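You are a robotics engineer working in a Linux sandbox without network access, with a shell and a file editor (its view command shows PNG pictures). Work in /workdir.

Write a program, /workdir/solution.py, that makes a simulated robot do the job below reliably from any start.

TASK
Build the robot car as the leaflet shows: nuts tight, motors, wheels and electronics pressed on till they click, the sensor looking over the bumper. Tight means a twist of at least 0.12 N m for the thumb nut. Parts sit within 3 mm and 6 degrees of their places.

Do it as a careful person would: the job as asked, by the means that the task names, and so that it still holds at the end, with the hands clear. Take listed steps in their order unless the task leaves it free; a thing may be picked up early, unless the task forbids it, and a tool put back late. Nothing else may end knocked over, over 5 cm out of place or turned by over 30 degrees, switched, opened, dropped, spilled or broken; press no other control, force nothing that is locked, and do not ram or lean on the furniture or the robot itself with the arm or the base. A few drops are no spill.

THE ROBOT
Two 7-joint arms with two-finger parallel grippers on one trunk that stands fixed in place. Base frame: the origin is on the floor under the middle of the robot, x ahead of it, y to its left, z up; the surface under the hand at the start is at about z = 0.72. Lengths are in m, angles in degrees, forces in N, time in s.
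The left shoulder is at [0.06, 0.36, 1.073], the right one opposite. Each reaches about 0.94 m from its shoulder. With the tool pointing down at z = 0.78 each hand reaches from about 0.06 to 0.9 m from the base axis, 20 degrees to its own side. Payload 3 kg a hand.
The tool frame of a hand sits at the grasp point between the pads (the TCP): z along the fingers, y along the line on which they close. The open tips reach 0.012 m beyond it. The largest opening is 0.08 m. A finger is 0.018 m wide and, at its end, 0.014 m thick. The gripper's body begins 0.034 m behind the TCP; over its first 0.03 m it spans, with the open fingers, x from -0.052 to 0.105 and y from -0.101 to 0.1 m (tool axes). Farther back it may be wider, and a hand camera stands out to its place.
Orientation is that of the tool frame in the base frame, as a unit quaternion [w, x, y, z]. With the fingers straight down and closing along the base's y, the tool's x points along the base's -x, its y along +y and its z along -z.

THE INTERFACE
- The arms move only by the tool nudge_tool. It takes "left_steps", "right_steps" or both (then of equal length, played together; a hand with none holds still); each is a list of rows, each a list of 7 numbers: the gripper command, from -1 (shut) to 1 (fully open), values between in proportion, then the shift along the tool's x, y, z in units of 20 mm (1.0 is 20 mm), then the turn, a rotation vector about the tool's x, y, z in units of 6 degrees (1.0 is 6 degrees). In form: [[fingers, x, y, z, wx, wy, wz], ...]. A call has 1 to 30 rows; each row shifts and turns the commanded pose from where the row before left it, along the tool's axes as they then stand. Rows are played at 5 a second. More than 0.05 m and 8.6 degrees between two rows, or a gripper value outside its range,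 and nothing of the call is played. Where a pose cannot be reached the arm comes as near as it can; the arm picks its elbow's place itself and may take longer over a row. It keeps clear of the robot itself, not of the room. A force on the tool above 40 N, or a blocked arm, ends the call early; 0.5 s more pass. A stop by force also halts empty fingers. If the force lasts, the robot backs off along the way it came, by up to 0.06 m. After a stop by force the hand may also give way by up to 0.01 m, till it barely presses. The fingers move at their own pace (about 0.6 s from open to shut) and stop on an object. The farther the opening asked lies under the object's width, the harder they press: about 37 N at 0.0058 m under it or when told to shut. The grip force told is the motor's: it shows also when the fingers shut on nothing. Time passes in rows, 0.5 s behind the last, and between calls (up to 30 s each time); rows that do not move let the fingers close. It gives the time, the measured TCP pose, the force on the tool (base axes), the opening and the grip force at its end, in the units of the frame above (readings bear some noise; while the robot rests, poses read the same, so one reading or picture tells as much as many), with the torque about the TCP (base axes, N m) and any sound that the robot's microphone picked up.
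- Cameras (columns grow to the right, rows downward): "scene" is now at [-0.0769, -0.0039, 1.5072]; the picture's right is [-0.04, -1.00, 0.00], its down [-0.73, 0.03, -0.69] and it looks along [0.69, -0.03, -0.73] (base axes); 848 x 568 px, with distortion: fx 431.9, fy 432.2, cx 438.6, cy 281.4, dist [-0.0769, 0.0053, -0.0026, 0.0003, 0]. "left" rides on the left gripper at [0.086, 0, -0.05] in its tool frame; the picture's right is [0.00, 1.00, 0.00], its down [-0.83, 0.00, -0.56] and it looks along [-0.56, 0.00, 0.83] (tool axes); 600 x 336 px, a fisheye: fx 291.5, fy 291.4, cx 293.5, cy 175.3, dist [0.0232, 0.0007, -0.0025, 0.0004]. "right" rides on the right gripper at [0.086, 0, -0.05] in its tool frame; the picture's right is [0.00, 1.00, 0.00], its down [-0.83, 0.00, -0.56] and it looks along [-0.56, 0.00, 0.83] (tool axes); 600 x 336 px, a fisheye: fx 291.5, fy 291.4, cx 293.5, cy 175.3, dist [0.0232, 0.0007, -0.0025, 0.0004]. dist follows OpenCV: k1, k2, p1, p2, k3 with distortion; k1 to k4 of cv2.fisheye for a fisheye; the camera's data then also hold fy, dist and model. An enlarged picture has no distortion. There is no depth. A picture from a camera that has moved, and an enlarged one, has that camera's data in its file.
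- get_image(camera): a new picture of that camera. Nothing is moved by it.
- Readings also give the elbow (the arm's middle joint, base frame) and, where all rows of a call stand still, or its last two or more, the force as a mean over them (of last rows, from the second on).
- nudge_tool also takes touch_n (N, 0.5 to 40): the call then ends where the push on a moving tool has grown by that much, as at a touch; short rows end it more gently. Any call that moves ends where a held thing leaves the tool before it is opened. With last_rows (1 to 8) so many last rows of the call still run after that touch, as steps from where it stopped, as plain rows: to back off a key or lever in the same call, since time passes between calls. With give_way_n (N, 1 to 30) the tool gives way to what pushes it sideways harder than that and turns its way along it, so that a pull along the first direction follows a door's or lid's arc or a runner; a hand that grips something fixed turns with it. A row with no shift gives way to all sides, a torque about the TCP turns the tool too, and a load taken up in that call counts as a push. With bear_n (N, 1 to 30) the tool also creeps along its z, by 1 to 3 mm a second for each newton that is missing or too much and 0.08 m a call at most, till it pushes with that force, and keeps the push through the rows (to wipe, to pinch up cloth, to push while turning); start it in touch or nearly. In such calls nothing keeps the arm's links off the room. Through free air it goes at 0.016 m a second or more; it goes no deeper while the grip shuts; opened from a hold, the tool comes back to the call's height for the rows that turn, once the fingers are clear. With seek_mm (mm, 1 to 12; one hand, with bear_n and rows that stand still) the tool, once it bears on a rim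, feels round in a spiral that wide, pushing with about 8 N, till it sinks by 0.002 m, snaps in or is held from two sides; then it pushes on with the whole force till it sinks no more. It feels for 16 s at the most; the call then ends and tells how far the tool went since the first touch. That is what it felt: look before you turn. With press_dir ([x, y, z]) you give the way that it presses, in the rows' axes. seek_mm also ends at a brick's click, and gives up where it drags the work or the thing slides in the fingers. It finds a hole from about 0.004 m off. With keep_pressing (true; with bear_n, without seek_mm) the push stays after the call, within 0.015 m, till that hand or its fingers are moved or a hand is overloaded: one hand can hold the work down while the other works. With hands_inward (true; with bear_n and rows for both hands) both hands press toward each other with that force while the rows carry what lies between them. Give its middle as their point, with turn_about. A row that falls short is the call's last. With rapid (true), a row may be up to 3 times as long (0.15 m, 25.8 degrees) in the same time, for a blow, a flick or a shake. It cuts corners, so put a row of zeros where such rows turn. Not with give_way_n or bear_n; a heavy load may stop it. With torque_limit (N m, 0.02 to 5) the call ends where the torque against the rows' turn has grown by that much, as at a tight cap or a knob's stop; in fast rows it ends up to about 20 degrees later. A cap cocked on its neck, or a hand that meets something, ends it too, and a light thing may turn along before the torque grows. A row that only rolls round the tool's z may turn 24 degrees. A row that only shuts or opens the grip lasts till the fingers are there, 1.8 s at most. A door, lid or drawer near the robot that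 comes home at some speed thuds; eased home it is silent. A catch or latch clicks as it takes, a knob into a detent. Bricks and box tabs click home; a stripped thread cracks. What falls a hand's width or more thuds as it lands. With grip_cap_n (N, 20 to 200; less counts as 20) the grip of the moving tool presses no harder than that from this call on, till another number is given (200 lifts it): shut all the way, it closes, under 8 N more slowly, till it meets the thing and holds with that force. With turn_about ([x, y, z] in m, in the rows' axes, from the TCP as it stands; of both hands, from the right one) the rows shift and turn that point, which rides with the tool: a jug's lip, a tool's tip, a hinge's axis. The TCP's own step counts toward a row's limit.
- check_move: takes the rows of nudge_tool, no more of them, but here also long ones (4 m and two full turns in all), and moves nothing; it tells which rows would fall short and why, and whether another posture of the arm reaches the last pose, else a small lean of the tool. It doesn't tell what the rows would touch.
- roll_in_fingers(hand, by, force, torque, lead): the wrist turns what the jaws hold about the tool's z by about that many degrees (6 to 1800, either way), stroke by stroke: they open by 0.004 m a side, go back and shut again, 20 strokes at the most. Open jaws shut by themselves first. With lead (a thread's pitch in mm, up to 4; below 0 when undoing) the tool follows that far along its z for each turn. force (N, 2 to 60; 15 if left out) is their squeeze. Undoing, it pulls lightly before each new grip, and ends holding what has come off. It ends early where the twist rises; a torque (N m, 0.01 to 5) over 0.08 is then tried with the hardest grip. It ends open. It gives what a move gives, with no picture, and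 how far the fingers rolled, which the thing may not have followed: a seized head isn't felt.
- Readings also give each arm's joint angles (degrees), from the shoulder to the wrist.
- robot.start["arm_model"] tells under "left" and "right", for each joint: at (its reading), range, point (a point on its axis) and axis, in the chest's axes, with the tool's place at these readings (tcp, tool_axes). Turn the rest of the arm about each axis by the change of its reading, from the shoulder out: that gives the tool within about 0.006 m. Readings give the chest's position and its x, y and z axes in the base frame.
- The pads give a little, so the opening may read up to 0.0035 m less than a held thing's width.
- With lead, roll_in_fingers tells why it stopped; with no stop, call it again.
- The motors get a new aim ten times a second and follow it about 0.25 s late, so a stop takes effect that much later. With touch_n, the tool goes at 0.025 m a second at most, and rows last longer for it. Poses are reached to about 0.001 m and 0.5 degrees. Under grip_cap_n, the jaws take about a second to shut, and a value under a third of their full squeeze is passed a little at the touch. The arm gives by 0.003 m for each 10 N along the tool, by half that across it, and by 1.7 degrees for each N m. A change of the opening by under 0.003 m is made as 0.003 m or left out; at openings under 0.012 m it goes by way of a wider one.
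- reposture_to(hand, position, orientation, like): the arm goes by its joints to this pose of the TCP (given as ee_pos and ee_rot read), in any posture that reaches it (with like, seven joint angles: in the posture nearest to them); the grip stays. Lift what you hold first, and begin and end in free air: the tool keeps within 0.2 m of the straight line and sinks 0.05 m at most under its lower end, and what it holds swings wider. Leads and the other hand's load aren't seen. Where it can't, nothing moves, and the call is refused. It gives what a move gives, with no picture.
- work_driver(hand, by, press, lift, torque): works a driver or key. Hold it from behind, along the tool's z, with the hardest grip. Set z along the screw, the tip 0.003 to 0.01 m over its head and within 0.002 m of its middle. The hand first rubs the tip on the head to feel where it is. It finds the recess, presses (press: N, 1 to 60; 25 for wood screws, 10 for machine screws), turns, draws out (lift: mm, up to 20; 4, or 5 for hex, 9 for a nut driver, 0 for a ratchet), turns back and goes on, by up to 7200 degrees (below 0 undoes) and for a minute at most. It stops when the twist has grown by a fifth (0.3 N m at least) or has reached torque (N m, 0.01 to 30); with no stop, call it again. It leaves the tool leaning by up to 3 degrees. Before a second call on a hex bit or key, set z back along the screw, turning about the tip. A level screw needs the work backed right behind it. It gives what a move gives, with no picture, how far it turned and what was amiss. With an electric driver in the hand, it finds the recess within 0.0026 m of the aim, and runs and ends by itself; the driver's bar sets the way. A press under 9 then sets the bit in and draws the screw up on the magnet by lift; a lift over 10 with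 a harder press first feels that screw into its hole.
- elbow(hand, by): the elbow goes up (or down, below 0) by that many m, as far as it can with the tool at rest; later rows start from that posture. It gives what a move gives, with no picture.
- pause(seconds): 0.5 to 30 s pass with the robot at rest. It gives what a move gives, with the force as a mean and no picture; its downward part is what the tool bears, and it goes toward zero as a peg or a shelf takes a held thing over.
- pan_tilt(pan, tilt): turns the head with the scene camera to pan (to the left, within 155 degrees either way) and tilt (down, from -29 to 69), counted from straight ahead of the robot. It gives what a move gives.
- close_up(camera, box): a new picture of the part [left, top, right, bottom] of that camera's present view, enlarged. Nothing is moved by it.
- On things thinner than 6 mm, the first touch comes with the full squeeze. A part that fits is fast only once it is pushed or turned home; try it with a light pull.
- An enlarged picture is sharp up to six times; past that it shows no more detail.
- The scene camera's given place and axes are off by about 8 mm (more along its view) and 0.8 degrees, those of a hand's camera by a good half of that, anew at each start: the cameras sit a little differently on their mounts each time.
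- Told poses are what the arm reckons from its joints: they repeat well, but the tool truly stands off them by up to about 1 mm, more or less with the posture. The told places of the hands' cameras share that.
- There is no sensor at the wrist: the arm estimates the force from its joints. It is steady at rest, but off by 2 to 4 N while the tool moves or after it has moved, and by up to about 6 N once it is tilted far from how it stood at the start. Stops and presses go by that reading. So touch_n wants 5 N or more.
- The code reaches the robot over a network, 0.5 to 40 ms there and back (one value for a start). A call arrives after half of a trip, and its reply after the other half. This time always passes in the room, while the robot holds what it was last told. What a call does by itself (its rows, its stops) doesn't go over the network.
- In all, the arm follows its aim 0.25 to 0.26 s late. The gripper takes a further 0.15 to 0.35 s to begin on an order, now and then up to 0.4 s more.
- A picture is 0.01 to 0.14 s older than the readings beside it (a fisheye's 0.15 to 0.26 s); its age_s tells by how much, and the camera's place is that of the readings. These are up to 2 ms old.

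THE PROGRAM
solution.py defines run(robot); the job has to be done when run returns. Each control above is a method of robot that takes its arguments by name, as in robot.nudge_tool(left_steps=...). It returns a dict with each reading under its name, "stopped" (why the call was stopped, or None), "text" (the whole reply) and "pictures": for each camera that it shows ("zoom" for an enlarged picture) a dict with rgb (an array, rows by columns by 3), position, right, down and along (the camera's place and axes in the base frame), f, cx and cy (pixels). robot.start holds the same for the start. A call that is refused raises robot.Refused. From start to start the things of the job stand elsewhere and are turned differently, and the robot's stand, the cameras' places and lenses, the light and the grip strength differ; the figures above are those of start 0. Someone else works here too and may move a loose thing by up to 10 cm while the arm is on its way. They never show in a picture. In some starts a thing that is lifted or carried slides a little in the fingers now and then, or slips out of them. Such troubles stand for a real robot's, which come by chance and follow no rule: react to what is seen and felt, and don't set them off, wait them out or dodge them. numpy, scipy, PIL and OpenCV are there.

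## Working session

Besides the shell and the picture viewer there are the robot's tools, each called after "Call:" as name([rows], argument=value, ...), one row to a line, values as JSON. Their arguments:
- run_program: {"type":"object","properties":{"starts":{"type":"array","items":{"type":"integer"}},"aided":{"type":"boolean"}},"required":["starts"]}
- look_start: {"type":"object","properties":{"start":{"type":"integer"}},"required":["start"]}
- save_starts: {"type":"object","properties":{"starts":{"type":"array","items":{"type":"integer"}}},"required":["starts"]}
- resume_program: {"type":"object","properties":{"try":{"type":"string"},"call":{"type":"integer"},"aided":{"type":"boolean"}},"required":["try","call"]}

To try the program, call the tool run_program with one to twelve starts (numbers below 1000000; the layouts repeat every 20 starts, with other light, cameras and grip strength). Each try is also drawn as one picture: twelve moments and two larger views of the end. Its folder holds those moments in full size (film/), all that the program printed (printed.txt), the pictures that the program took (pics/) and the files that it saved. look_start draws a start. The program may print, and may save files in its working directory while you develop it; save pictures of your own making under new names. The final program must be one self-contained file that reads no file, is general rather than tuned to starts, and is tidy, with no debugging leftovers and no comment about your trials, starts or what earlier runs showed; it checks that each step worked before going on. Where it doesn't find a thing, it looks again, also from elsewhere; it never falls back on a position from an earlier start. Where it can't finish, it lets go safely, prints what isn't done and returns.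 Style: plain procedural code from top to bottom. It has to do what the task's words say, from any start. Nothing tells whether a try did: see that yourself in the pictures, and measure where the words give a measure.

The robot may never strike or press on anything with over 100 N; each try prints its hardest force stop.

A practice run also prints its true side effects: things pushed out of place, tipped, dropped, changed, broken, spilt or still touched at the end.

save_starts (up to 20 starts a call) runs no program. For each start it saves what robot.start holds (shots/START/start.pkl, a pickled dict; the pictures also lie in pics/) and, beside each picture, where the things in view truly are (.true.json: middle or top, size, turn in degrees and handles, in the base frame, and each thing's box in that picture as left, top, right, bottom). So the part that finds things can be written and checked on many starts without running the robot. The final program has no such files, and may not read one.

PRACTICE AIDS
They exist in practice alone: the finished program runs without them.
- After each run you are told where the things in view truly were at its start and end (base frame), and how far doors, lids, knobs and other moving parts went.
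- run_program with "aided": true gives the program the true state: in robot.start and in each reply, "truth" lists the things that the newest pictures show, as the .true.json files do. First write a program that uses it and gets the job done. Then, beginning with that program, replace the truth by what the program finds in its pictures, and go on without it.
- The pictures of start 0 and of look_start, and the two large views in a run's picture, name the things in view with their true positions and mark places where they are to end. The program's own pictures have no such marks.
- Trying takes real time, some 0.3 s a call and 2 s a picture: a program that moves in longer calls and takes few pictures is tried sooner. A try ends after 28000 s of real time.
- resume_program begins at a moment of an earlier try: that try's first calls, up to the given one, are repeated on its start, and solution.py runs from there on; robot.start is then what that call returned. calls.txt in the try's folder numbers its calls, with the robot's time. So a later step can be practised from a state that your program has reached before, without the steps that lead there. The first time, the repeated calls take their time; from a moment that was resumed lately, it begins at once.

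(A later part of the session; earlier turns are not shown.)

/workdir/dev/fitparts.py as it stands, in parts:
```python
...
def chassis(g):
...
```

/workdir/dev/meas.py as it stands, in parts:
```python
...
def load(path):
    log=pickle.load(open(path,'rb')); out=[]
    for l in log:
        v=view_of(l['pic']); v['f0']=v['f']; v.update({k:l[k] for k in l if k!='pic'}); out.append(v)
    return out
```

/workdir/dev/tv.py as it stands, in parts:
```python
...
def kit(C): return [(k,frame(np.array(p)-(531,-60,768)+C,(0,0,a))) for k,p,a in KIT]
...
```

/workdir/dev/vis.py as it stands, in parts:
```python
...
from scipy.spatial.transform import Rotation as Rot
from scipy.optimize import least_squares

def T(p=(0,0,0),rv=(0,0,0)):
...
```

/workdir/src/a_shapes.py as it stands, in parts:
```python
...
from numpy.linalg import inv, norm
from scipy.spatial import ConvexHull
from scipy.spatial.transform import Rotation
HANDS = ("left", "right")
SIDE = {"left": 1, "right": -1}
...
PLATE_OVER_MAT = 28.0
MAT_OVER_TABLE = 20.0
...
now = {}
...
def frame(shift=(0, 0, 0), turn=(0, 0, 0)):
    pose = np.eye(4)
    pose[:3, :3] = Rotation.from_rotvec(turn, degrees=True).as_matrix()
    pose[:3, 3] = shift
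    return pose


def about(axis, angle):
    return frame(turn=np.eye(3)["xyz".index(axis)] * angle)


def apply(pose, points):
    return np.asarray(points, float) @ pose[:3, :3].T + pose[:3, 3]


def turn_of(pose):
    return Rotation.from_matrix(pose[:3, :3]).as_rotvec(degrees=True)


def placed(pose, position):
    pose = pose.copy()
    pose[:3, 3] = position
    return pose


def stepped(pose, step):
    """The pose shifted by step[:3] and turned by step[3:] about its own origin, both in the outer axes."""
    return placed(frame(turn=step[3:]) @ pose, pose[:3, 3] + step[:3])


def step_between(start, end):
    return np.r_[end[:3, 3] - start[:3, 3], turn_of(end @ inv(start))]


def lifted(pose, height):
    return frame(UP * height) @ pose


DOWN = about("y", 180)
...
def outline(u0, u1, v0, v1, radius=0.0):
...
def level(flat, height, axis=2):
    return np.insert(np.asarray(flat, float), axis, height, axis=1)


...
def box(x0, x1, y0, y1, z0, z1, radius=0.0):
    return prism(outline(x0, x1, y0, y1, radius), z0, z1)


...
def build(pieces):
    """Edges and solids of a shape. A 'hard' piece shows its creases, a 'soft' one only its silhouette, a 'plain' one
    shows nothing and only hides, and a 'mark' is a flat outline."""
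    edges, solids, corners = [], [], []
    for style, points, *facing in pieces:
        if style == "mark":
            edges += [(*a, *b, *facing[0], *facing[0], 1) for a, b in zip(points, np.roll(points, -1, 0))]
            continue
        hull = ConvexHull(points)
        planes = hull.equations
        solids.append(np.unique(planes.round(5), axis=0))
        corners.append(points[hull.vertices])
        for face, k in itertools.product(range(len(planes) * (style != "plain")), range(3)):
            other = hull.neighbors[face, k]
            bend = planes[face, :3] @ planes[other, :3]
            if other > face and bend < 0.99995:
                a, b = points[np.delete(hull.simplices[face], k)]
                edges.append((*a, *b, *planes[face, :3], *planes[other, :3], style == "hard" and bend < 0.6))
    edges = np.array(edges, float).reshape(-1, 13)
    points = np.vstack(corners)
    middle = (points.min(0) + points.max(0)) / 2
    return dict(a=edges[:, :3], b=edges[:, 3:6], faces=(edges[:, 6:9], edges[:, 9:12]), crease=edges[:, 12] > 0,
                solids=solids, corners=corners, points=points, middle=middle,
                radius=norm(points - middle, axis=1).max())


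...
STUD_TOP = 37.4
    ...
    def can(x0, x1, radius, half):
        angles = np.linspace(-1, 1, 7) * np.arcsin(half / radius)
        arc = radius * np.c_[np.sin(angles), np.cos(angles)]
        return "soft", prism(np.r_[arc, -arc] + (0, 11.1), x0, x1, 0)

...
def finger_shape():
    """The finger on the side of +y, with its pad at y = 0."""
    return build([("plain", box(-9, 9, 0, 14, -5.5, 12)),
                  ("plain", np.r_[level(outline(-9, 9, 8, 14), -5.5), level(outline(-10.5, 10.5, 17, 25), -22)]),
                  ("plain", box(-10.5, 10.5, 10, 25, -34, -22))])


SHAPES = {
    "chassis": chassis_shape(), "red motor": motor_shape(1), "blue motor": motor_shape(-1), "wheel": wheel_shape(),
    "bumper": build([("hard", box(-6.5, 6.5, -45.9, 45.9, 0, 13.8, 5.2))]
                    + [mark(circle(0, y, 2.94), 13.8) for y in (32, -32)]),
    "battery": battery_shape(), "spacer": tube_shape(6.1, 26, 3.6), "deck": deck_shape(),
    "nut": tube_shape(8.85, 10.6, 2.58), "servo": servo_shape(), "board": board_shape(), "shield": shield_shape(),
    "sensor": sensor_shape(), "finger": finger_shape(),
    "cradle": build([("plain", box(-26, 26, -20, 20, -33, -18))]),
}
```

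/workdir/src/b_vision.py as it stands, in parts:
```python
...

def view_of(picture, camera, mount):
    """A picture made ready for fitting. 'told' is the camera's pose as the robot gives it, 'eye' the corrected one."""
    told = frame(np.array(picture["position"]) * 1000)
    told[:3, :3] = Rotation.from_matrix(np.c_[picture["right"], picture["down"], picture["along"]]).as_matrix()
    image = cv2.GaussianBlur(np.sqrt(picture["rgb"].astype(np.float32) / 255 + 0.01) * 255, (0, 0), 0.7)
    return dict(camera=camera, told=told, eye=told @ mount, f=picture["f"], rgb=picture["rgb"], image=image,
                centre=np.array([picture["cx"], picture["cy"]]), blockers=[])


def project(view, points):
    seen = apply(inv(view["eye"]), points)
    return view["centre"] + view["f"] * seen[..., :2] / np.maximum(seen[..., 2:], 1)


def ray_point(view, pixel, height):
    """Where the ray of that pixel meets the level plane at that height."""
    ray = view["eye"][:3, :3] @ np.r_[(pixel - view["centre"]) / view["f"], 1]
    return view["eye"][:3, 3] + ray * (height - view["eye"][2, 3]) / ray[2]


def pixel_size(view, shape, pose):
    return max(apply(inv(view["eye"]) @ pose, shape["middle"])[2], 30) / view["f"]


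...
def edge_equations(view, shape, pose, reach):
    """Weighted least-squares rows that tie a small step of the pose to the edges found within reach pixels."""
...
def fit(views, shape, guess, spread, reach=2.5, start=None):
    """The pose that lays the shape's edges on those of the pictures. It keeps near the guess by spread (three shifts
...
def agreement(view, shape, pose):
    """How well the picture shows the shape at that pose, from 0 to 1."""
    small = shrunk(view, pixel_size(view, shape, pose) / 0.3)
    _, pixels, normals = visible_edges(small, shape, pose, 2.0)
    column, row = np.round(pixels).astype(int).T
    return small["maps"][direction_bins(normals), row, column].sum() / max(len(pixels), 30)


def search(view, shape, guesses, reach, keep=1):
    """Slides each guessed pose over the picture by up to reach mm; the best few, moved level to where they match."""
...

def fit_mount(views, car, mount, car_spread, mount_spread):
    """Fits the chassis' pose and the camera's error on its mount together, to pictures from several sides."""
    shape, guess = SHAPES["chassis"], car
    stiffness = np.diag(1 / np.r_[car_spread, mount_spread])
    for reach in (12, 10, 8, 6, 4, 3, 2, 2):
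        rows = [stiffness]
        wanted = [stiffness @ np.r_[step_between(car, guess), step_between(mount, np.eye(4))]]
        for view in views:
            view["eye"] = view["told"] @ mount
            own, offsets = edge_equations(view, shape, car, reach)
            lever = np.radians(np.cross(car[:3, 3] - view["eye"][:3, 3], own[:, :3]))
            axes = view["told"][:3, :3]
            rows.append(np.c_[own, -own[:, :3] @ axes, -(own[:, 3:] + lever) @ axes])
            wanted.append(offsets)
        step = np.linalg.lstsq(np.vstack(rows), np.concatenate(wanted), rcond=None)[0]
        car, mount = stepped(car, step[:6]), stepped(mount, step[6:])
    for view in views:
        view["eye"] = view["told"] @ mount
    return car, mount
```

View /tmp/a.png

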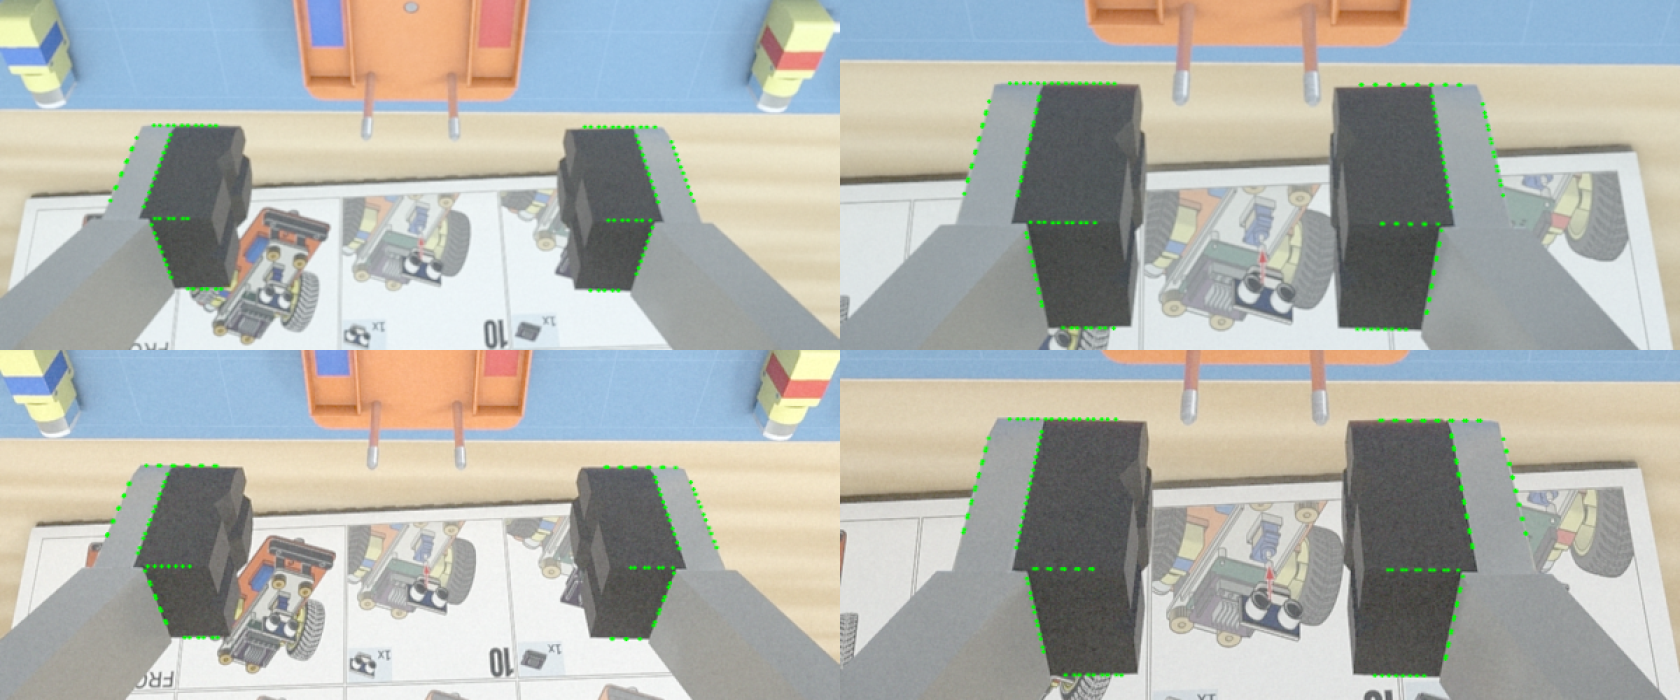

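```bash
cd /workdir && python3 - <<'E'
import re
a=open('src/a_shapes.py').read()
a=a.replace("from scipy.spatial import ConvexHull","from scipy.optimize import least_squares\nfrom scipy.spatial import ConvexHull")
a=a.replace('''    edges, solids, corners = [], [], []
    for style, points, *facing in pieces:
        if style == "mark":
            edges += [(*a, *b, *facing[0], *facing[0], 1) for a, b in zip(points, np.roll(points, -1, 0))]
            continue
        hull = ConvexHull(points)
        planes = hull.equations
        solids.append(np.unique(planes.round(5), axis=0))
        corners.append(points[hull.vertices])
        for face, k in itertools.product(range(len(planes) * (style != "plain")), range(3)):
            other = hull.neighbors[face, k]
            bend = planes[face, :3] @ planes[other, :3]
            if other > face and bend < 0.99995:
                a, b = points[np.delete(hull.simplices[face], k)]
                edges.append((*a, *b, *planes[face, :3], *planes[other, :3], style == "hard" and bend < 0.6))
    edges = np.array(edges, float).reshape(-1, 13)
    points = np.vstack(corners)
    middle = (points.min(0) + points.max(0)) / 2
''','''    edges, solids, corners, wires = [], [], [], []
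    for style, points, *facing in pieces:
        if style == "mark":
            edges += [(*a, *b, *facing[0], *facing[0], 1) for a, b in zip(points, np.roll(points, -1, 0))]
            wires.append(points)
            continue
        hull = ConvexHull(points)
        planes = hull.equations
        solids.append(np.unique(planes.round(5), axis=0))
        corners.append(points[hull.vertices])
        for face, k in itertools.product(range(len(planes)), range(3)):
            other = hull.neighbors[face, k]
            bend = planes[face, :3] @ planes[other, :3]
            if other > face and bend < 0.99995:
                a, b = points[np.delete(hull.simplices[face], k)]
                wires.append(np.linspace(a, b, int(norm(b - a) / 4) + 2))
                if style != "plain":
                    edges.append((*a, *b, *planes[face, :3], *planes[other, :3], style == "hard" and bend < 0.6))
    edges = np.array(edges, float).reshape(-1, 13)
    points = np.unique(np.vstack(wires).round(2), axis=0)
    middle = (points.min(0) + points.max(0)) / 2
''')
a=a.replace('''    return build([("plain", box(-9, 9, 0, 14, -5.5, 12)),
                  ("plain", np.r_[level(outline(-9, 9, 8, 14), -5.5), level(outline(-10.5, 10.5, 17, 25), -22)]),
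                  ("plain", box(-10.5, 10.5, 10, 25, -34, -22))])
''','''    return build([("plain", box(-9, 9, 0, 14.2, -6.1, 12)), ("plain", box(-10.5, 10.5, 11, 26, -34, -22)),
                  ("plain", np.r_[level(outline(-9, 9, 8.5, 14.2), -6.1), level(outline(-10.5, 10.5, 18, 26), -22)])])


def pads_shape(width):
    """The edges of both fingertips that the hand's camera sees."""
    lines = np.array([[(8.75, 9.4, -4.5), (8.75, 9.4, 8)], [(8.75, 2, 9.08), (8.75, 13, 9.08)],
                      [(8.75, 2, -6.09), (8.75, 8, -6.09)], [(-8.75, 1.5, -6.09), (-8.75, 7, -6.09)],
                      [(8.75, 14.22, -3.5), (8.75, 14.22, 7)]]) + (0, width / 2, 0)
    return build([("mark", line * (1, s, 1), (1, 0, 0)) for line in lines for s in (1, -1)])
''')
a=a.replace('''    "cradle":''','''    "palm": build([("plain", box(-25, 25, -101, 101, -110, -34)), ("plain", box(-52, -25, -18, 18, -85, -42)),
                   ("plain", box(25, 106, -15, 15, -95, -45)), ("plain", box(-50, 50, -50, 50, -230, -110))]),
    "cradle":''')
open('src/a_shapes.py','w').write(a)
b=open('src/b_vision.py').read()
b=b[:b.index('def fit_mount')]+'''def locate(view, shape, guesses, spread, reach, keep=1):
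    """The best match near the guesses, as (agreement, pose)."""
    poses = [fit([view], shape, pose, spread) for pose in search(view, shape, guesses, reach, keep)]
    return max(((agreement(view, shape, pose), pose) for pose in poses), key=lambda f: f[0])


def fit_mount(sightings, car, car_spread, mount_spread):
    """The chassis' pose and the camera's error on its mount that explain where each view shows the chassis."""
    sure = [np.linalg.qr(edge_equations(view, SHAPES["chassis"], seen, 2)[0], "r") for view, seen in sightings]

    def misfit(x):
        pose, mount = stepped(car, x[:6]), frame(x[6:9], x[9:])
        return np.concatenate([weight @ step_between(seen, view["eye"] @ inv(view["told"] @ mount) @ pose)
                               for weight, (view, seen) in zip(sure, sightings)] + [x / np.r_[car_spread, mount_spread]])

    x = least_squares(misfit, least_squares(misfit, np.zeros(12)).x, loss="soft_l1", f_scale=3).x
    return stepped(car, x[:6]), frame(x[6:9], x[9:])
'''
b=b.replace('''def view_of(picture, camera, mount):
    """A picture made ready for fitting. 'told' is the camera's pose as the robot gives it, 'eye' the corrected one."""
    told = frame(np.array(picture["position"]) * 1000)
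    told[:3, :3] = Rotation.from_matrix(np.c_[picture["right"], picture["down"], picture["along"]]).as_matrix()
''','''def camera_pose(picture):
    axes = np.c_[picture["right"], picture["down"], picture["along"]]
    return frame(np.array(picture["position"]) * 1000, Rotation.from_matrix(axes).as_rotvec(degrees=True))


def view_of(picture, told, mount):
    """A picture made ready for fitting. 'told' is the camera's pose as the robot gives it, 'eye' the corrected one."""
''').replace("dict(camera=camera, told=told,","dict(told=told,")
open('src/b_vision.py','w').write(b)
E
cat > src/c_robot.py <<'E'


# ---------------------------------------------------------------- moving and taking pictures

def remember(reply):
    """Keeps a reply's readings. The tool's pose is that of the fingers, in axes on which both arms agree."""
    for hand in HANDS:
        if hand + "_ee_pos" in reply:
            w, x, y, z = reply[hand + "_ee_rot"]
            told = frame(np.array(reply[hand + "_ee_pos"]) * 1000, Rotation.from_quat([x, y, z, w]).as_rotvec(True))
            now["tool"][hand] = now["base"][hand] @ told @ now["tips"][hand]
            now["width"][hand] = reply[hand + "_width"] * 1000
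            now["force"][hand] = np.array(reply.get(hand + "_mean force", reply[hand + "_ft_force"]))
    return reply


def call(control, **arguments):
    return remember(getattr(now["robot"], control)(**arguments))


def shoulder(hand):
    start = now["robot"].start
    return (np.array(start["chest position"]) + now["arm"][hand]["point"][0]) * 1000


def stretch(hand, pose):
    """The distance from the shoulder to the wrist for this pose of the tool."""
    arm = apply(pose, (0, 0, -207)) - shoulder(hand)
    along = arm @ pose[:3, 2]
    return np.hypot(np.sqrt(arm @ arm - along ** 2) - 88, along)


def twist(hand, pose):
    """How far the last joint stands from the middle of its range, and the tool's heading counted without wrapping."""
    arm = apply(pose, (0, 0, -207)) - shoulder(hand)
    middle = np.degrees(np.arctan2(arm[1], arm[0])) - 45 * SIDE[hand]
    heading = np.degrees(np.arctan2(-pose[0, 1] - pose[1, 0], pose[1, 1] - pose[0, 0]))
    off = (heading - middle + 180) % 360 - 180
    return off, middle + off


def reachable(hand, pose):
    return 230 < stretch(hand, pose) < 712 and abs(twist(hand, pose)[0]) < 155


def row(hand, step=np.zeros(6)):
    return [float(v) for v in (now["opening"][hand] / 40 - 1, *(step[:3] / 20), *(step[3:] / 6))]


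def rows_through(hand, poses):
    told = [pose @ inv(now["tips"][hand]) for pose in poses]
    return [row(hand, step_between(np.eye(4), inv(a) @ b)) for a, b in zip(told, told[1:])]


def line(hand, start, goal, pace):
    """Poses along a straight line, with the wrist turning the way that keeps it off its stop."""
    yaw = twist(hand, goal)[1] - twist(hand, start)[1]
    lean = turn_of(about("z", -yaw) @ goal @ inv(start))
    shift = goal[:3, 3] - start[:3, 3]
    count = int(max(norm(shift) / pace, (abs(yaw) + norm(lean)) / 8)) + 1
    return [placed(about("z", yaw * t) @ frame(turn=lean * t) @ start, start[:3, 3] + shift * t)
            for t in np.arange(1, count + 1) / count]


def play(hand, rows, **options):
    for first in range(0, len(rows), 30):
        reply = call("nudge_tool", **{hand + "_steps": rows[first:first + 30]}, **options)
        if reply["stopped"]:
            break
    return reply


def move(hand, *goals, pace=45, rest=2, **options):
    """Goes through the poses in turn and rests for so many rows."""
    poses = [now["tool"][hand]]
    for goal in goals:
        poses += line(hand, poses[-1], goal, pace)
    return play(hand, rows_through(hand, poses) + [row(hand)] * rest, **options)


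def settle(hand, goal):
    """Goes to the pose as exactly as the arm can."""
    for _ in range(4):
        miss = np.abs(step_between(now["tool"][hand], goal))
        if miss[:3].max() < 0.55 and miss[3:].max() < 0.35:
            break
        move(hand, goal)
    return norm(step_between(now["tool"][hand], goal)[:3]) < 2


def set_opening(hand, opening, **options):
    now["opening"][hand] = float(np.clip(opening, 0, 80))
    return play(hand, [row(hand)] * 6, **options)


def cross(hand, goal):
    """Up over everything on the mat, across, and down to the pose."""
    start, height = now["tool"][hand], now["car"][2, 3] + now["clearance"]
    ends = [lifted(pose, max(height - pose[2, 3], 0)) for pose in (start, goal)]
    far = norm(goal[:2, 3] - start[:2, 3]) > 15 or norm(step_between(start, goal)[3:]) > 10
    reply = move(hand, *ends * int(far), goal)
    if reply["stopped"]:
        raise RuntimeError(f"the {hand} hand was stopped on its way: {reply['stopped']}")


def park(hand):
    """To the hand's own side, out of the head camera's view."""
    spot = placed(DOWN, shoulder(hand) + (340, 130 * SIDE[hand], -40))
    if norm(now["tool"][hand][:3, 3] - spot[:3, 3]) > 20:
        cross(hand, spot)


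def travel(hand, goal):
    for other in HANDS:
        if other != hand:
            park(other)
    cross(hand, goal)


def fingers(tool, width):
    return [(SHAPES["finger"], tool @ about("z", angle) @ frame((0, width / 2, 0))) for angle in (0, 180)]


def snap(camera, points, margin=8):
    """An enlarged picture of those points."""
    wide = now["wide"][camera]
    eye = camera_pose(wide) if camera == "scene" else now["tool"][camera] @ now["lens"][camera]
    seen = apply(inv(eye @ now["mount"][camera]), points)
    aside = norm(seen[:, :2], axis=1) + 1e-9
    angle = np.minimum(np.arctan2(aside, seen[:, 2]), 1.2)
    radius = angle if wide.get("model") == "fisheye" else np.tan(angle) * (1 + wide["dist"][0] * angle ** 2)
    pixels = (wide["cx"], wide["cy"]) + wide["f"] * seen[:, :2] * (radius / aside)[:, None]
    size, spare = np.array(wide["rgb"].shape[1::-1]), margin * wide["f"] / norm(seen, axis=1).min()
    low, high = np.clip(pixels.min(0) - spare, 0, size), np.clip(pixels.max(0) + spare, 0, size)
    half = np.maximum((high - low) / 2, 45)
    centre = np.clip((low + high) / 2, half, size - half)
    reply = call("close_up", camera=camera, box=[int(v) for v in (*(centre - half), *(centre + half))])
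    picture = reply["pictures"]["zoom"]
    return view_of(picture, now["base"][camera] @ camera_pose(picture), now["mount"][camera])


def look(camera, shape, pose, apart=(), margin=8):
    """A picture of the shape at that pose, with the fingers and the other things noted as what may hide it."""
    view = snap(camera, apply(pose, shape["points"]), margin)
    view["blockers"] = [(SHAPES[thing["kind"]], pose_of(thing), 0.4) for thing in now["things"]
                        if not any(thing is other for other in apart)]
    if camera in HANDS:
        view["blockers"] += [(*finger, 0.8) for finger in fingers(now["tool"][camera], now["width"][camera])]
    return view


def pose_of(thing):
    """A thing's 'pose' counts from the hand or the thing that it is 'on', or else from the base."""
    on = thing["on"]
    return thing["pose"] if on is None else (now["tool"][on] if on in HANDS else pose_of(on)) @ thing["pose"]
E
cat > src/d_find.py <<'E'


# ---------------------------------------------------------------- finding the car and the parts

# Ranges of hue, saturation and value once the picture is balanced so that the mat has MAT_COLOUR.
MAT_COLOUR = np.array([85, 125, 170], np.float32)
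COLOURS = {
    "orange": ((4, 28), (0.6, 1), (110, 999)), "yellow": ((52, 88), (0.28, 1), (80, 999)),
    "brass": ((33, 52), (0.5, 1), (80, 215)), "black": ((0, 360), (0, 1), (0, 84)),
    "blue": ((212, 238), (0.62, 1), (50, 999)), "white": ((0, 360), (0, 0.25), (110, 999)),
    "green": ((125, 185), (0.22, 1), (20, 130)), "purple": ((250, 325), (0.15, 1), (15, 110)),
    "red": ((0, 12), (0.55, 1), (100, 999)),
}


def colour_mask(view, colour):
    if "hsv" not in view:
        balanced = cv2.GaussianBlur(view["rgb"].astype(np.float32), (0, 0), 1) * MAT_COLOUR / mat_colour(view)
        view["hsv"] = cv2.cvtColor(balanced, cv2.COLOR_RGB2HSV)
    return cv2.inRange(view["hsv"], *np.array(COLOURS[colour], float).T.copy()) > 0


def mat_colour(view):
    rgb = view["rgb"].astype(np.float32)
    bluish = (rgb[..., 2] > 1.2 * rgb[..., 0] + 5) & (rgb[..., 1] > 60)
    return np.median(rgb[bluish], axis=0) if bluish.mean() > 0.01 else MAT_COLOUR


def silhouette(view, shape, pose):
    mask = np.zeros(view["rgb"].shape[:2], np.uint8)
    for corners in shape["corners"]:
        cv2.fillConvexPoly(mask, cv2.convexHull(project(view, apply(pose, corners)).round().astype(np.int32)), 1)
    return mask > 0


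def colour_spots(mask, size, count):
    """The pixels round which the mask is densest for a thing of that radius in pixels, best first."""
    scale = min(1.0, 5 / size)
    small = cv2.resize(mask.astype(np.float32), None, fx=scale, fy=scale, interpolation=cv2.INTER_AREA)
    dense = cv2.GaussianBlur(small, (0, 0), 0.45 * size * scale) - cv2.GaussianBlur(small, (0, 0), 1.1 * size * scale)
    rows, columns = np.nonzero((dense > 0.015) & (dense == cv2.dilate(dense, np.ones((5, 5)))))
    order = np.argsort(-dense[rows, columns])[:count]
    return (np.c_[columns, rows][order] + 0.5) / scale - 0.5


def headings(kind):
    """Turns about the upright, close enough together for the search."""
    return [about("z", angle) for angle in np.arange(0, PARTS[kind]["period"], 6)]


def find_chassis():
    """The chassis as the head camera sees it; the head looks about if it has to."""
    pan, tilt = now["robot"].start["head pan, tilt"]
    for aside in (0, 35, -35):
        if aside:
            call("pan_tilt", pan=pan + aside, tilt=tilt)
        wide = now["wide"]["scene"] = call("get_image", camera="scene")["pictures"]["scene"]
        whole = view_of(wide, camera_pose(wide), np.eye(4))
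        for spot in colour_spots(colour_mask(whole, "orange"), 30, 3):
            middle = frame(ray_point(whole, spot, now["car"][2, 3]))
            view = snap("scene", apply(middle, box(-110, 110, -110, 110, 0, 1)), 25)
            match, pose = locate(view, SHAPES["chassis"], [middle @ turn for turn in headings("chassis")],
                                 (20, 20, 20, 0.5, 0.5, 3), 50, 4)
            if match > 0.4:
                return view, pose
    raise RuntimeError("the chassis was not found")


def calibrate_hand(hand):
    """Looks at the chassis from several sides to learn how the camera sits, then at the fingers to learn where they
    are. Returns the chassis' pose as this arm reckons it."""
    shape, side, car, sightings = SHAPES["chassis"], SIDE[hand], now["car"], []
    ahead = placed(np.eye(4), car[:3, 3])
    for x, y, z, yaw in ((-70, 20, 170, 0), (-70, 120, 150, 0), (20, 70, 150, -80), (-10, 40, 160, -140),
                         (-70, -30, 160, 40), (-70, -90, 150, 0), (-120, 10, 115, 0)):
        goal = ahead @ frame((x, y * side, z), (0, 0, yaw * side)) @ DOWN
        while stretch(hand, goal) > 700:
            goal[:3, 3] += (shoulder(hand) - goal[:3, 3]) * (0.02, 0.02, 0)
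        travel(hand, goal)
        view = look(hand, shape, car, margin=15 if sightings else 45)
        guesses = [stepped(car, (0, 0, dz, 0, 0, a)) for dz in (-10, 0, 10) for a in (-3, 0, 3)]
        match, seen = locate(view, shape, guesses, (20, 20, 20, 1, 1, 3), 25 if sightings else 50)
        seen = fit([view], shape, seen, (20, 20, 20, 1, 1, 3))
        if match > 0.4:
            car = car if sightings else placed(about("z", turn_of(seen)[2]), seen[:3, 3])
            sightings.append((view, seen))
    if len(sightings) < 5:
        raise RuntimeError(f"the {hand} camera did not see the chassis well enough")
    car, now["mount"][hand] = fit_mount(sightings, car, (20, 20, 20, 0.1, 0.1, 5), (8, 8, 8, 0.6, 0.6, 0.6))
    set_opening(hand, 45)
    tool, pads = now["tool"][hand], pads_shape(now["width"][hand])
    view = snap(hand, apply(tool, pads["points"]))
    match, seen = locate(view, pads, [tool], (3, 3, 3, 0.02, 0.02, 0.02), 3)
    if match > 0.4:
        now["tips"][hand] = frame((inv(tool) @ seen)[:3, 3])
        now["tool"][hand] = tool @ now["tips"][hand]
    return car


def calibrate():
    """Brings the three cameras and both arms to agree on where the chassis is."""
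    for hand in HANDS:
        park(hand)
    view, seen = find_chassis()
    now["car"] = seen
    cars = {}
    for hand in HANDS:
        cars[hand] = now["car"] = calibrate_hand(hand)
    mean = stepped(cars["left"], step_between(cars["left"], cars["right"]) / 2)
    now["car"] = placed(about("z", turn_of(mean)[2]), mean[:3, 3])
    for hand in HANDS:
        now["base"][hand] = now["car"] @ inv(cars[hand])
        now["tool"][hand] = now["base"][hand] @ now["tool"][hand]
    now["mount"]["scene"] = fit_mount([(view, seen)], now["car"], [0.01] * 6, (10, 10, 20, 1, 1, 1))[1]
    now["things"].append(dict(kind="chassis", pose=now["car"], on=None))


def floor_at(point):
    """The height of the mat, or of the table beside it."""
    x, y, _ = apply(inv(now["car"]), point)
    return now["car"][2, 3] - PLATE_OVER_MAT - MAT_OVER_TABLE * (not (-205 < x < 117 and abs(y) < 310))


def overview():
    """Two pictures of the mat's halves from the head."""
    for hand in HANDS:
        park(hand)
    return [snap("scene", apply(now["car"], box(-230, 130, -30 * side, 350 * side, -30, 20)), 0) for side in (1, -1)]


def find(views, kind):
    """The best sighting of a part of that kind that is not a known thing, as (agreement, pose), or None."""
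    shape, part, found = SHAPES[kind], PARTS[kind], []
    for view in views:
        free = np.ones(view["rgb"].shape[:2], np.uint8)
        view["blockers"] = [(SHAPES[thing["kind"]], pose_of(thing), 0.4) for thing in now["things"]]
        for other, pose, _ in view["blockers"]:
            free[silhouette(view, other, pose)] = 0
        mask = colour_mask(view, part["colour"]) & (cv2.erode(free, np.ones((5, 5))) > 0)
        rest = lifted(np.eye(4), part["stands"])
        height = apply(rest, shape["middle"])[2]
        for spot in colour_spots(mask, shape["radius"] / pixel_size(view, SHAPES["chassis"], now["car"]), 5):
            floor = floor_at(ray_point(view, spot, now["car"][2, 3] - PLATE_OVER_MAT + height))
            middle = ray_point(view, spot, floor + height)
            if apply(inv(now["car"]), middle)[0] > 140:
                continue
            guesses = [frame(middle) @ turn @ frame(-shape["middle"]) for turn in headings(kind)]
            match, pose = locate(view, shape, guesses, (5, 5, 0.3, 0.1, 0.1, 4), 5 + shape["radius"] / 3, 4)
            inside = silhouette(view, shape, pose)
            share = mask[inside].sum() / max(inside.sum(), 1)
            banded = "band" not in part or colour_mask(view, part["band"])[inside].sum() > 0.05 * inside.sum()
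            if share > part["share"] and banded:
                found.append((match, pose))
    return max(found, key=lambda f: f[0], default=None)
E
cat > src/a_zparts.py <<'E'

# colour, share: the colour that covers at least that share of the part in a picture; band: a second colour.
# period: the turn about the upright after which it looks the same. stands: the height of its origin over the mat.
# grip: where the pads' middle goes (x, y), how low the fingertips, the ways that they may face, and the width there.
# lead: how far the part goes from where it first meets the car to its seat.
ALONG_Y, ALONG_X, ANY_WAY = (0, 180), (90, -90), range(0, 360, 15)
PARTS = {
    "chassis": dict(period=360),
    "deck": dict(colour="white", share=0.5, period=360, stands=0, grip=(0, 0, 1.2, ALONG_Y, 56), lead=11.4),
    "wheel": dict(colour="black", share=0.5, period=360, stands=33, grip=(0, 0, -7, ALONG_X, 66), lead=9),
    "battery": dict(colour="blue", share=0.3, period=180, stands=0, grip=(0, 0, 7, ALONG_Y, 67.8), lead=5.5),
    "board": dict(colour="green", share=0.2, period=360, stands=7.4, grip=(0, 0, -0.5, ALONG_Y, 48), lead=5),
    "shield": dict(colour="purple", share=0.08, period=360, stands=0, grip=(0, 0, 10.8, ALONG_Y, 45.4), lead=8.2),
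    "bumper": dict(colour="black", share=0.6, period=180, stands=0, grip=(0, 0, 2.5, ALONG_X, 13), lead=8.8),
    "red motor": dict(colour="yellow", band="red", share=0.25, period=360, stands=0,
                      grip=(-2.5, 0, 7.5, ALONG_Y, 18.9), lead=5.6),
    "blue motor": dict(colour="yellow", band="blue", share=0.25, period=360, stands=0,
                       grip=(-2.5, 0, 7.5, ALONG_Y, 18.9), lead=5.6),
    "servo": dict(colour="blue", share=0.4, period=360, stands=0, grip=(0, 0, 9, ALONG_Y, 11.8), lead=6.6),
    "sensor": dict(colour="white", share=0.2, period=360, stands=0, grip=(2, 0, 12, ALONG_Y, 46.8), lead=5),
    "spacer": dict(colour="black", share=0.6, period=1, stands=0, grip=(0, 0, 12, ANY_WAY, 12.2), lead=STUD_TOP),
    "nut": dict(colour="brass", share=0.25, period=1, stands=0, grip=(0, 0, 3, ANY_WAY, 17.7), lead=8),
}
COUNT = {"wheel": 2, "spacer": 4, "nut": 4}
E
cat > /tmp/t7.py <<'E'
exec(open('/workdir/dev/tv.py').read())
V=lambda l,m=np.eye(4): view_of(l['pic'],camera_pose(l['pic']),m)
for f in sorted(glob.glob('/workdir/runs/008_*/log.pkl')):
    D=pickle.load(open(f,'rb')); L=D['log']; C=frame(D['C']); sh=SHAPES['chassis']; t0=time.time()
    whole=V(L[0]); sp=colour_spots(colour_mask(whole,'orange'),30,3); mid=frame(ray_point(whole,sp[0],768))
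    v=V([l for l in L if l['name']=='cal'][0]); m,p=locate(v,sh,[mid@t for t in headings('chassis')],(20,20,20,.5,.5,3),50,4)
    mount=fit_mount([(v,p)],C,[.01]*6,(10,10,20,1,1,1))[1]
    now.update(car=C,things=[dict(kind='chassis',pose=C,on=None)]); K=kit(D['C'])
    w=V(L[1],mount); s=f'{f[14:26]} {len(sp)} {m:.2f} {time.time()-t0:.1f}s |'; extra=''
    for kind in list(PARTS)[1:]:
        for n in range(COUNT.get(kind,1)):
            r=find([w],kind)
            if r is None: s+=f' {kind} NONE'; continue
            e=min((step_between(p,r[1]) for k,p in K if k==kind),key=lambda e:norm(e[:3])); 
            a=abs((e[5]+PARTS[kind]['period']/2)%PARTS[kind]['period']-PARTS[kind]['period']/2)
            s+=f' {kind[:4]} {r[0]:.2f}'+(f' BAD{e.round()}' if norm(e[:3])>3 or a>3 else '')
            now['things'].append(dict(kind=kind,pose=r[1],on=None))
    for kind in list(PARTS)[1:]:
        r=find([w],kind)
        if r: extra+=f' {kind} {r[0]:.2f} {(inv(C)@r[1])[:2,3].round()}'
    print(s,f'{time.time()-t0:.0f}s','\n    false:',extra)
E
python3 /tmp/t7.py
```

```text
008_start12/ 2 0.69 0.9s | deck 0.46 whee 0.70 BAD[   0.    0.   -0.    0.    0. -179.] whee 0.64 BAD[  1.  -0.   0.   0.   0. 180.] batt 0.49 BAD[-1. -0.  0. -0.  0.  3.] boar 0.28 BAD[-259.  250.  -20.   -0.   -0.   90.] shie 0.55 bump 0.45 BAD[-159.  128.  -20.    0.    0.    0.] red  0.45 blue 0.37 serv 0.33 sensor NONE spac 0.67 spac 0.65 spac 0.63 spac 0.26 BAD[-64.  54.   0.   0.  -0.   0.] nut 0.54 nut 0.51 nut 0.50 nut 0.49 8s 
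    false:  wheel 0.23 [ -55. -162.] board 0.46 [ -29. -170.] bumper 0.28 [-300.  165.] spacer 0.10 [-276.  439.]
008_start16/ 2 0.73 0.8s | deck 0.48 whee 0.69 BAD[   0.    1.   -0.   -0.    0. -180.] whee 0.67 BAD[  0.  -0.  -0.   0.   0. 180.] batt 0.52 boar 0.45 shie 0.55 bump 0.74 red  0.47 blue 0.36 serv 0.38 sens 0.47 BAD[-313. -501.  -20.    0.    0.  132.] spac 0.68 spac 0.67 spac 0.64 spac 0.62 nut 0.57 nut 0.55 nut 0.55 nut 0.54 8s 
    false:  deck 0.15 [-420. -287.] wheel 0.31 [-308.  340.] board 0.32 [-292.  389.] bumper 0.38 [-271.  313.] sensor 0.07 [-413. -287.] spacer 0.11 [-276.  401.]
008_start26/ 2 0.62 0.8s | deck 0.57 BAD[ 1. -5.  0. -0. -0.  1.] whee 0.76 BAD[ -0.   6.   0.   0.   0. 179.] whee 0.70 BAD[   2.   -2.    0.   -0.    0. -179.] batt 0.59 BAD[-1.  5.  0.  0. -0.  0.] boar 0.50 shie 0.58 bump 0.73 BAD[-2.  5.  0.  0. -0.  0.] red  0.47 BAD[-1.  5.  0.  0.  0.  0.] blue 0.40 serv 0.33 BAD[-0.  7.  0. -0.  0. -1.] sens 0.54 BAD[-1.  5. -0.  0.  0. -1.] spac 0.71 BAD[-1.  4. -0.  0.  0.  1.] spac 0.70 BAD[-0.  5. -0.  0. -0. -0.] spac 0.69 BAD[-1.  5. -0. -0. -0. -1.] spac 0.69 BAD[-1.  4. -0.  0. -0.  1.] nut 0.67 nut 0.66 nut 0.65 nut 0.64 6s 
    false:  wheel 0.18 [-286.  320.] bumper 0.44 [-296.  333.]
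008_start35/ 2 0.77 1.1s | deck 0.51 whee 0.71 BAD[   1.    0.   -0.   -0.    0. -180.] whee 0.67 BAD[  1.   0.   0.   0.   0. 179.] batt 0.59 boar 0.50 shie 0.57 bump 0.77 red  0.44 blue 0.39 serv 0.35 sensor NONE spac 0.67 spac 0.67 spac 0.63 spac 0.65 nut 0.56 nut 0.54 nut 0.54 nut 0.52 14s 
    false:  wheel 0.42 [-301.  444.] board 0.33 [-289.   81.] bumper 0.51 [-376.  398.]
008_start38/ 2 0.72 1.0s | deck 0.55 whee 0.69 BAD[   0.    1.   -0.    0.    0. -179.] whee 0.65 BAD[  0.  -0.  -0.  -0.   0. 179.] batt 0.57 boar 0.49 shie 0.53 bump 0.58 BAD[-157.  129.  -20.   -0.    0.   90.] red  0.44 blue 0.41 serv 0.34 sensor NONE spac 0.67 spac 0.68 spac 0.62 spac 0.62 nut 0.60 nut 0.59 nut 0.58 nut 0.57 9s 
    false:  wheel 0.15 [-294.  307.] bumper 0.75 [-154.  225.] spacer 0.19 [-162.  261.] nut 0.16 [-200. -174.]
008_start4/l 2 0.71 0.8s | deck 0.55 whee 0.74 BAD[  1.  -0.  -0.  -0.   0. 179.] whee 0.73 BAD[   1.   -0.   -0.   -0.    0. -180.] batt 0.57 boar 0.53 shie 0.54 bump 0.77 red  0.50 blue 0.44 serv 0.38 sens 0.53 spac 0.73 spac 0.72 spac 0.69 spac 0.66 nut 0.65 nut 0.64 nut 0.63 nut 0.62 7s 
    false:  wheel 0.21 [-283.  345.] bumper 0.38 [-289.  343.]
008_start7/l 2 0.75 0.7s | deck 0.51 whee 0.71 BAD[  0.   1.  -0.   0.   0. 179.] whee 0.63 BAD[   0.    1.   -0.   -0.    0. -179.] batt 0.54 boar 0.52 shie 0.57 bump 0.40 BAD[-117.   62.  -20.    0.   -0.    0.] red motor NONE blue motor NONE serv 0.34 sens 0.02 BAD[-104. -594.  -20.    0.    0.   84.] spac 0.60 spacer NONE spacer NONE spacer NONE nut 0.57 nut 0.56 nut 0.55 nut 0.53 11s 
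    false:  wheel 0.32 [-282.  394.] board 0.30 [-267.   24.] bumper 0.41 [-271.  220.] sensor 0.34 [-258.  100.] nut 0.19 [-195. -295.]
008_start9/l 2 0.30 1.1s | deck 0.33 BAD[14.  5. -0.  0. -0. -0.] whee 0.67 BAD[  -2.   10.   -0.   -0.   -0. -180.] whee 0.64 BAD[  -7.   -9.   -0.    0.    0. -179.] batt 0.50 BAD[-3. -8. -0.  0.  0.  1.] boar 0.44 BAD[ -3.   5.  -0.   0.  -0. 178.] shie 0.52 BAD[11.  3. -0.  0.  0.  0.] bump 0.74 BAD[ 10.  -7.  -0.  -0.   0. 180.] red motor NONE blue 0.31 BAD[-3.  7. -0. -0.  0.  2.] serv 0.36 BAD[ 7. -9. -0.  0.  0.  2.] sens 0.23 BAD[-156. -128.  -20.   -0.   -0.   97.] spac 0.71 BAD[ 7. -5. -0.  0. -0. -1.] spac 0.65 BAD[ 6. -6. -0. -0. -0.  0.] spac 0.66 BAD[ 2. -5. -0.  0. -0.  1.] spac 0.62 BAD[ 4. -4. -0. -0. -0. -1.] nut 0.57 BAD[11.  0. -0. -0.  0. -1.] nut 0.56 BAD[11. -1. -0.  0.  0. -0.] nut 0.55 BAD[10. -4. -0.  0.  0.  1.] nut 0.52 BAD[10. -2. -0.  0.  0.  1.] 14s 
    false:  deck 0.07 [-10. 385.] wheel 0.32 [-297.  338.] board 0.27 [-281.  338.] bumper 0.29 [-242.   56.] sensor 0.29 [-244.   45.] spacer 0.08 [-267.  378.]
```

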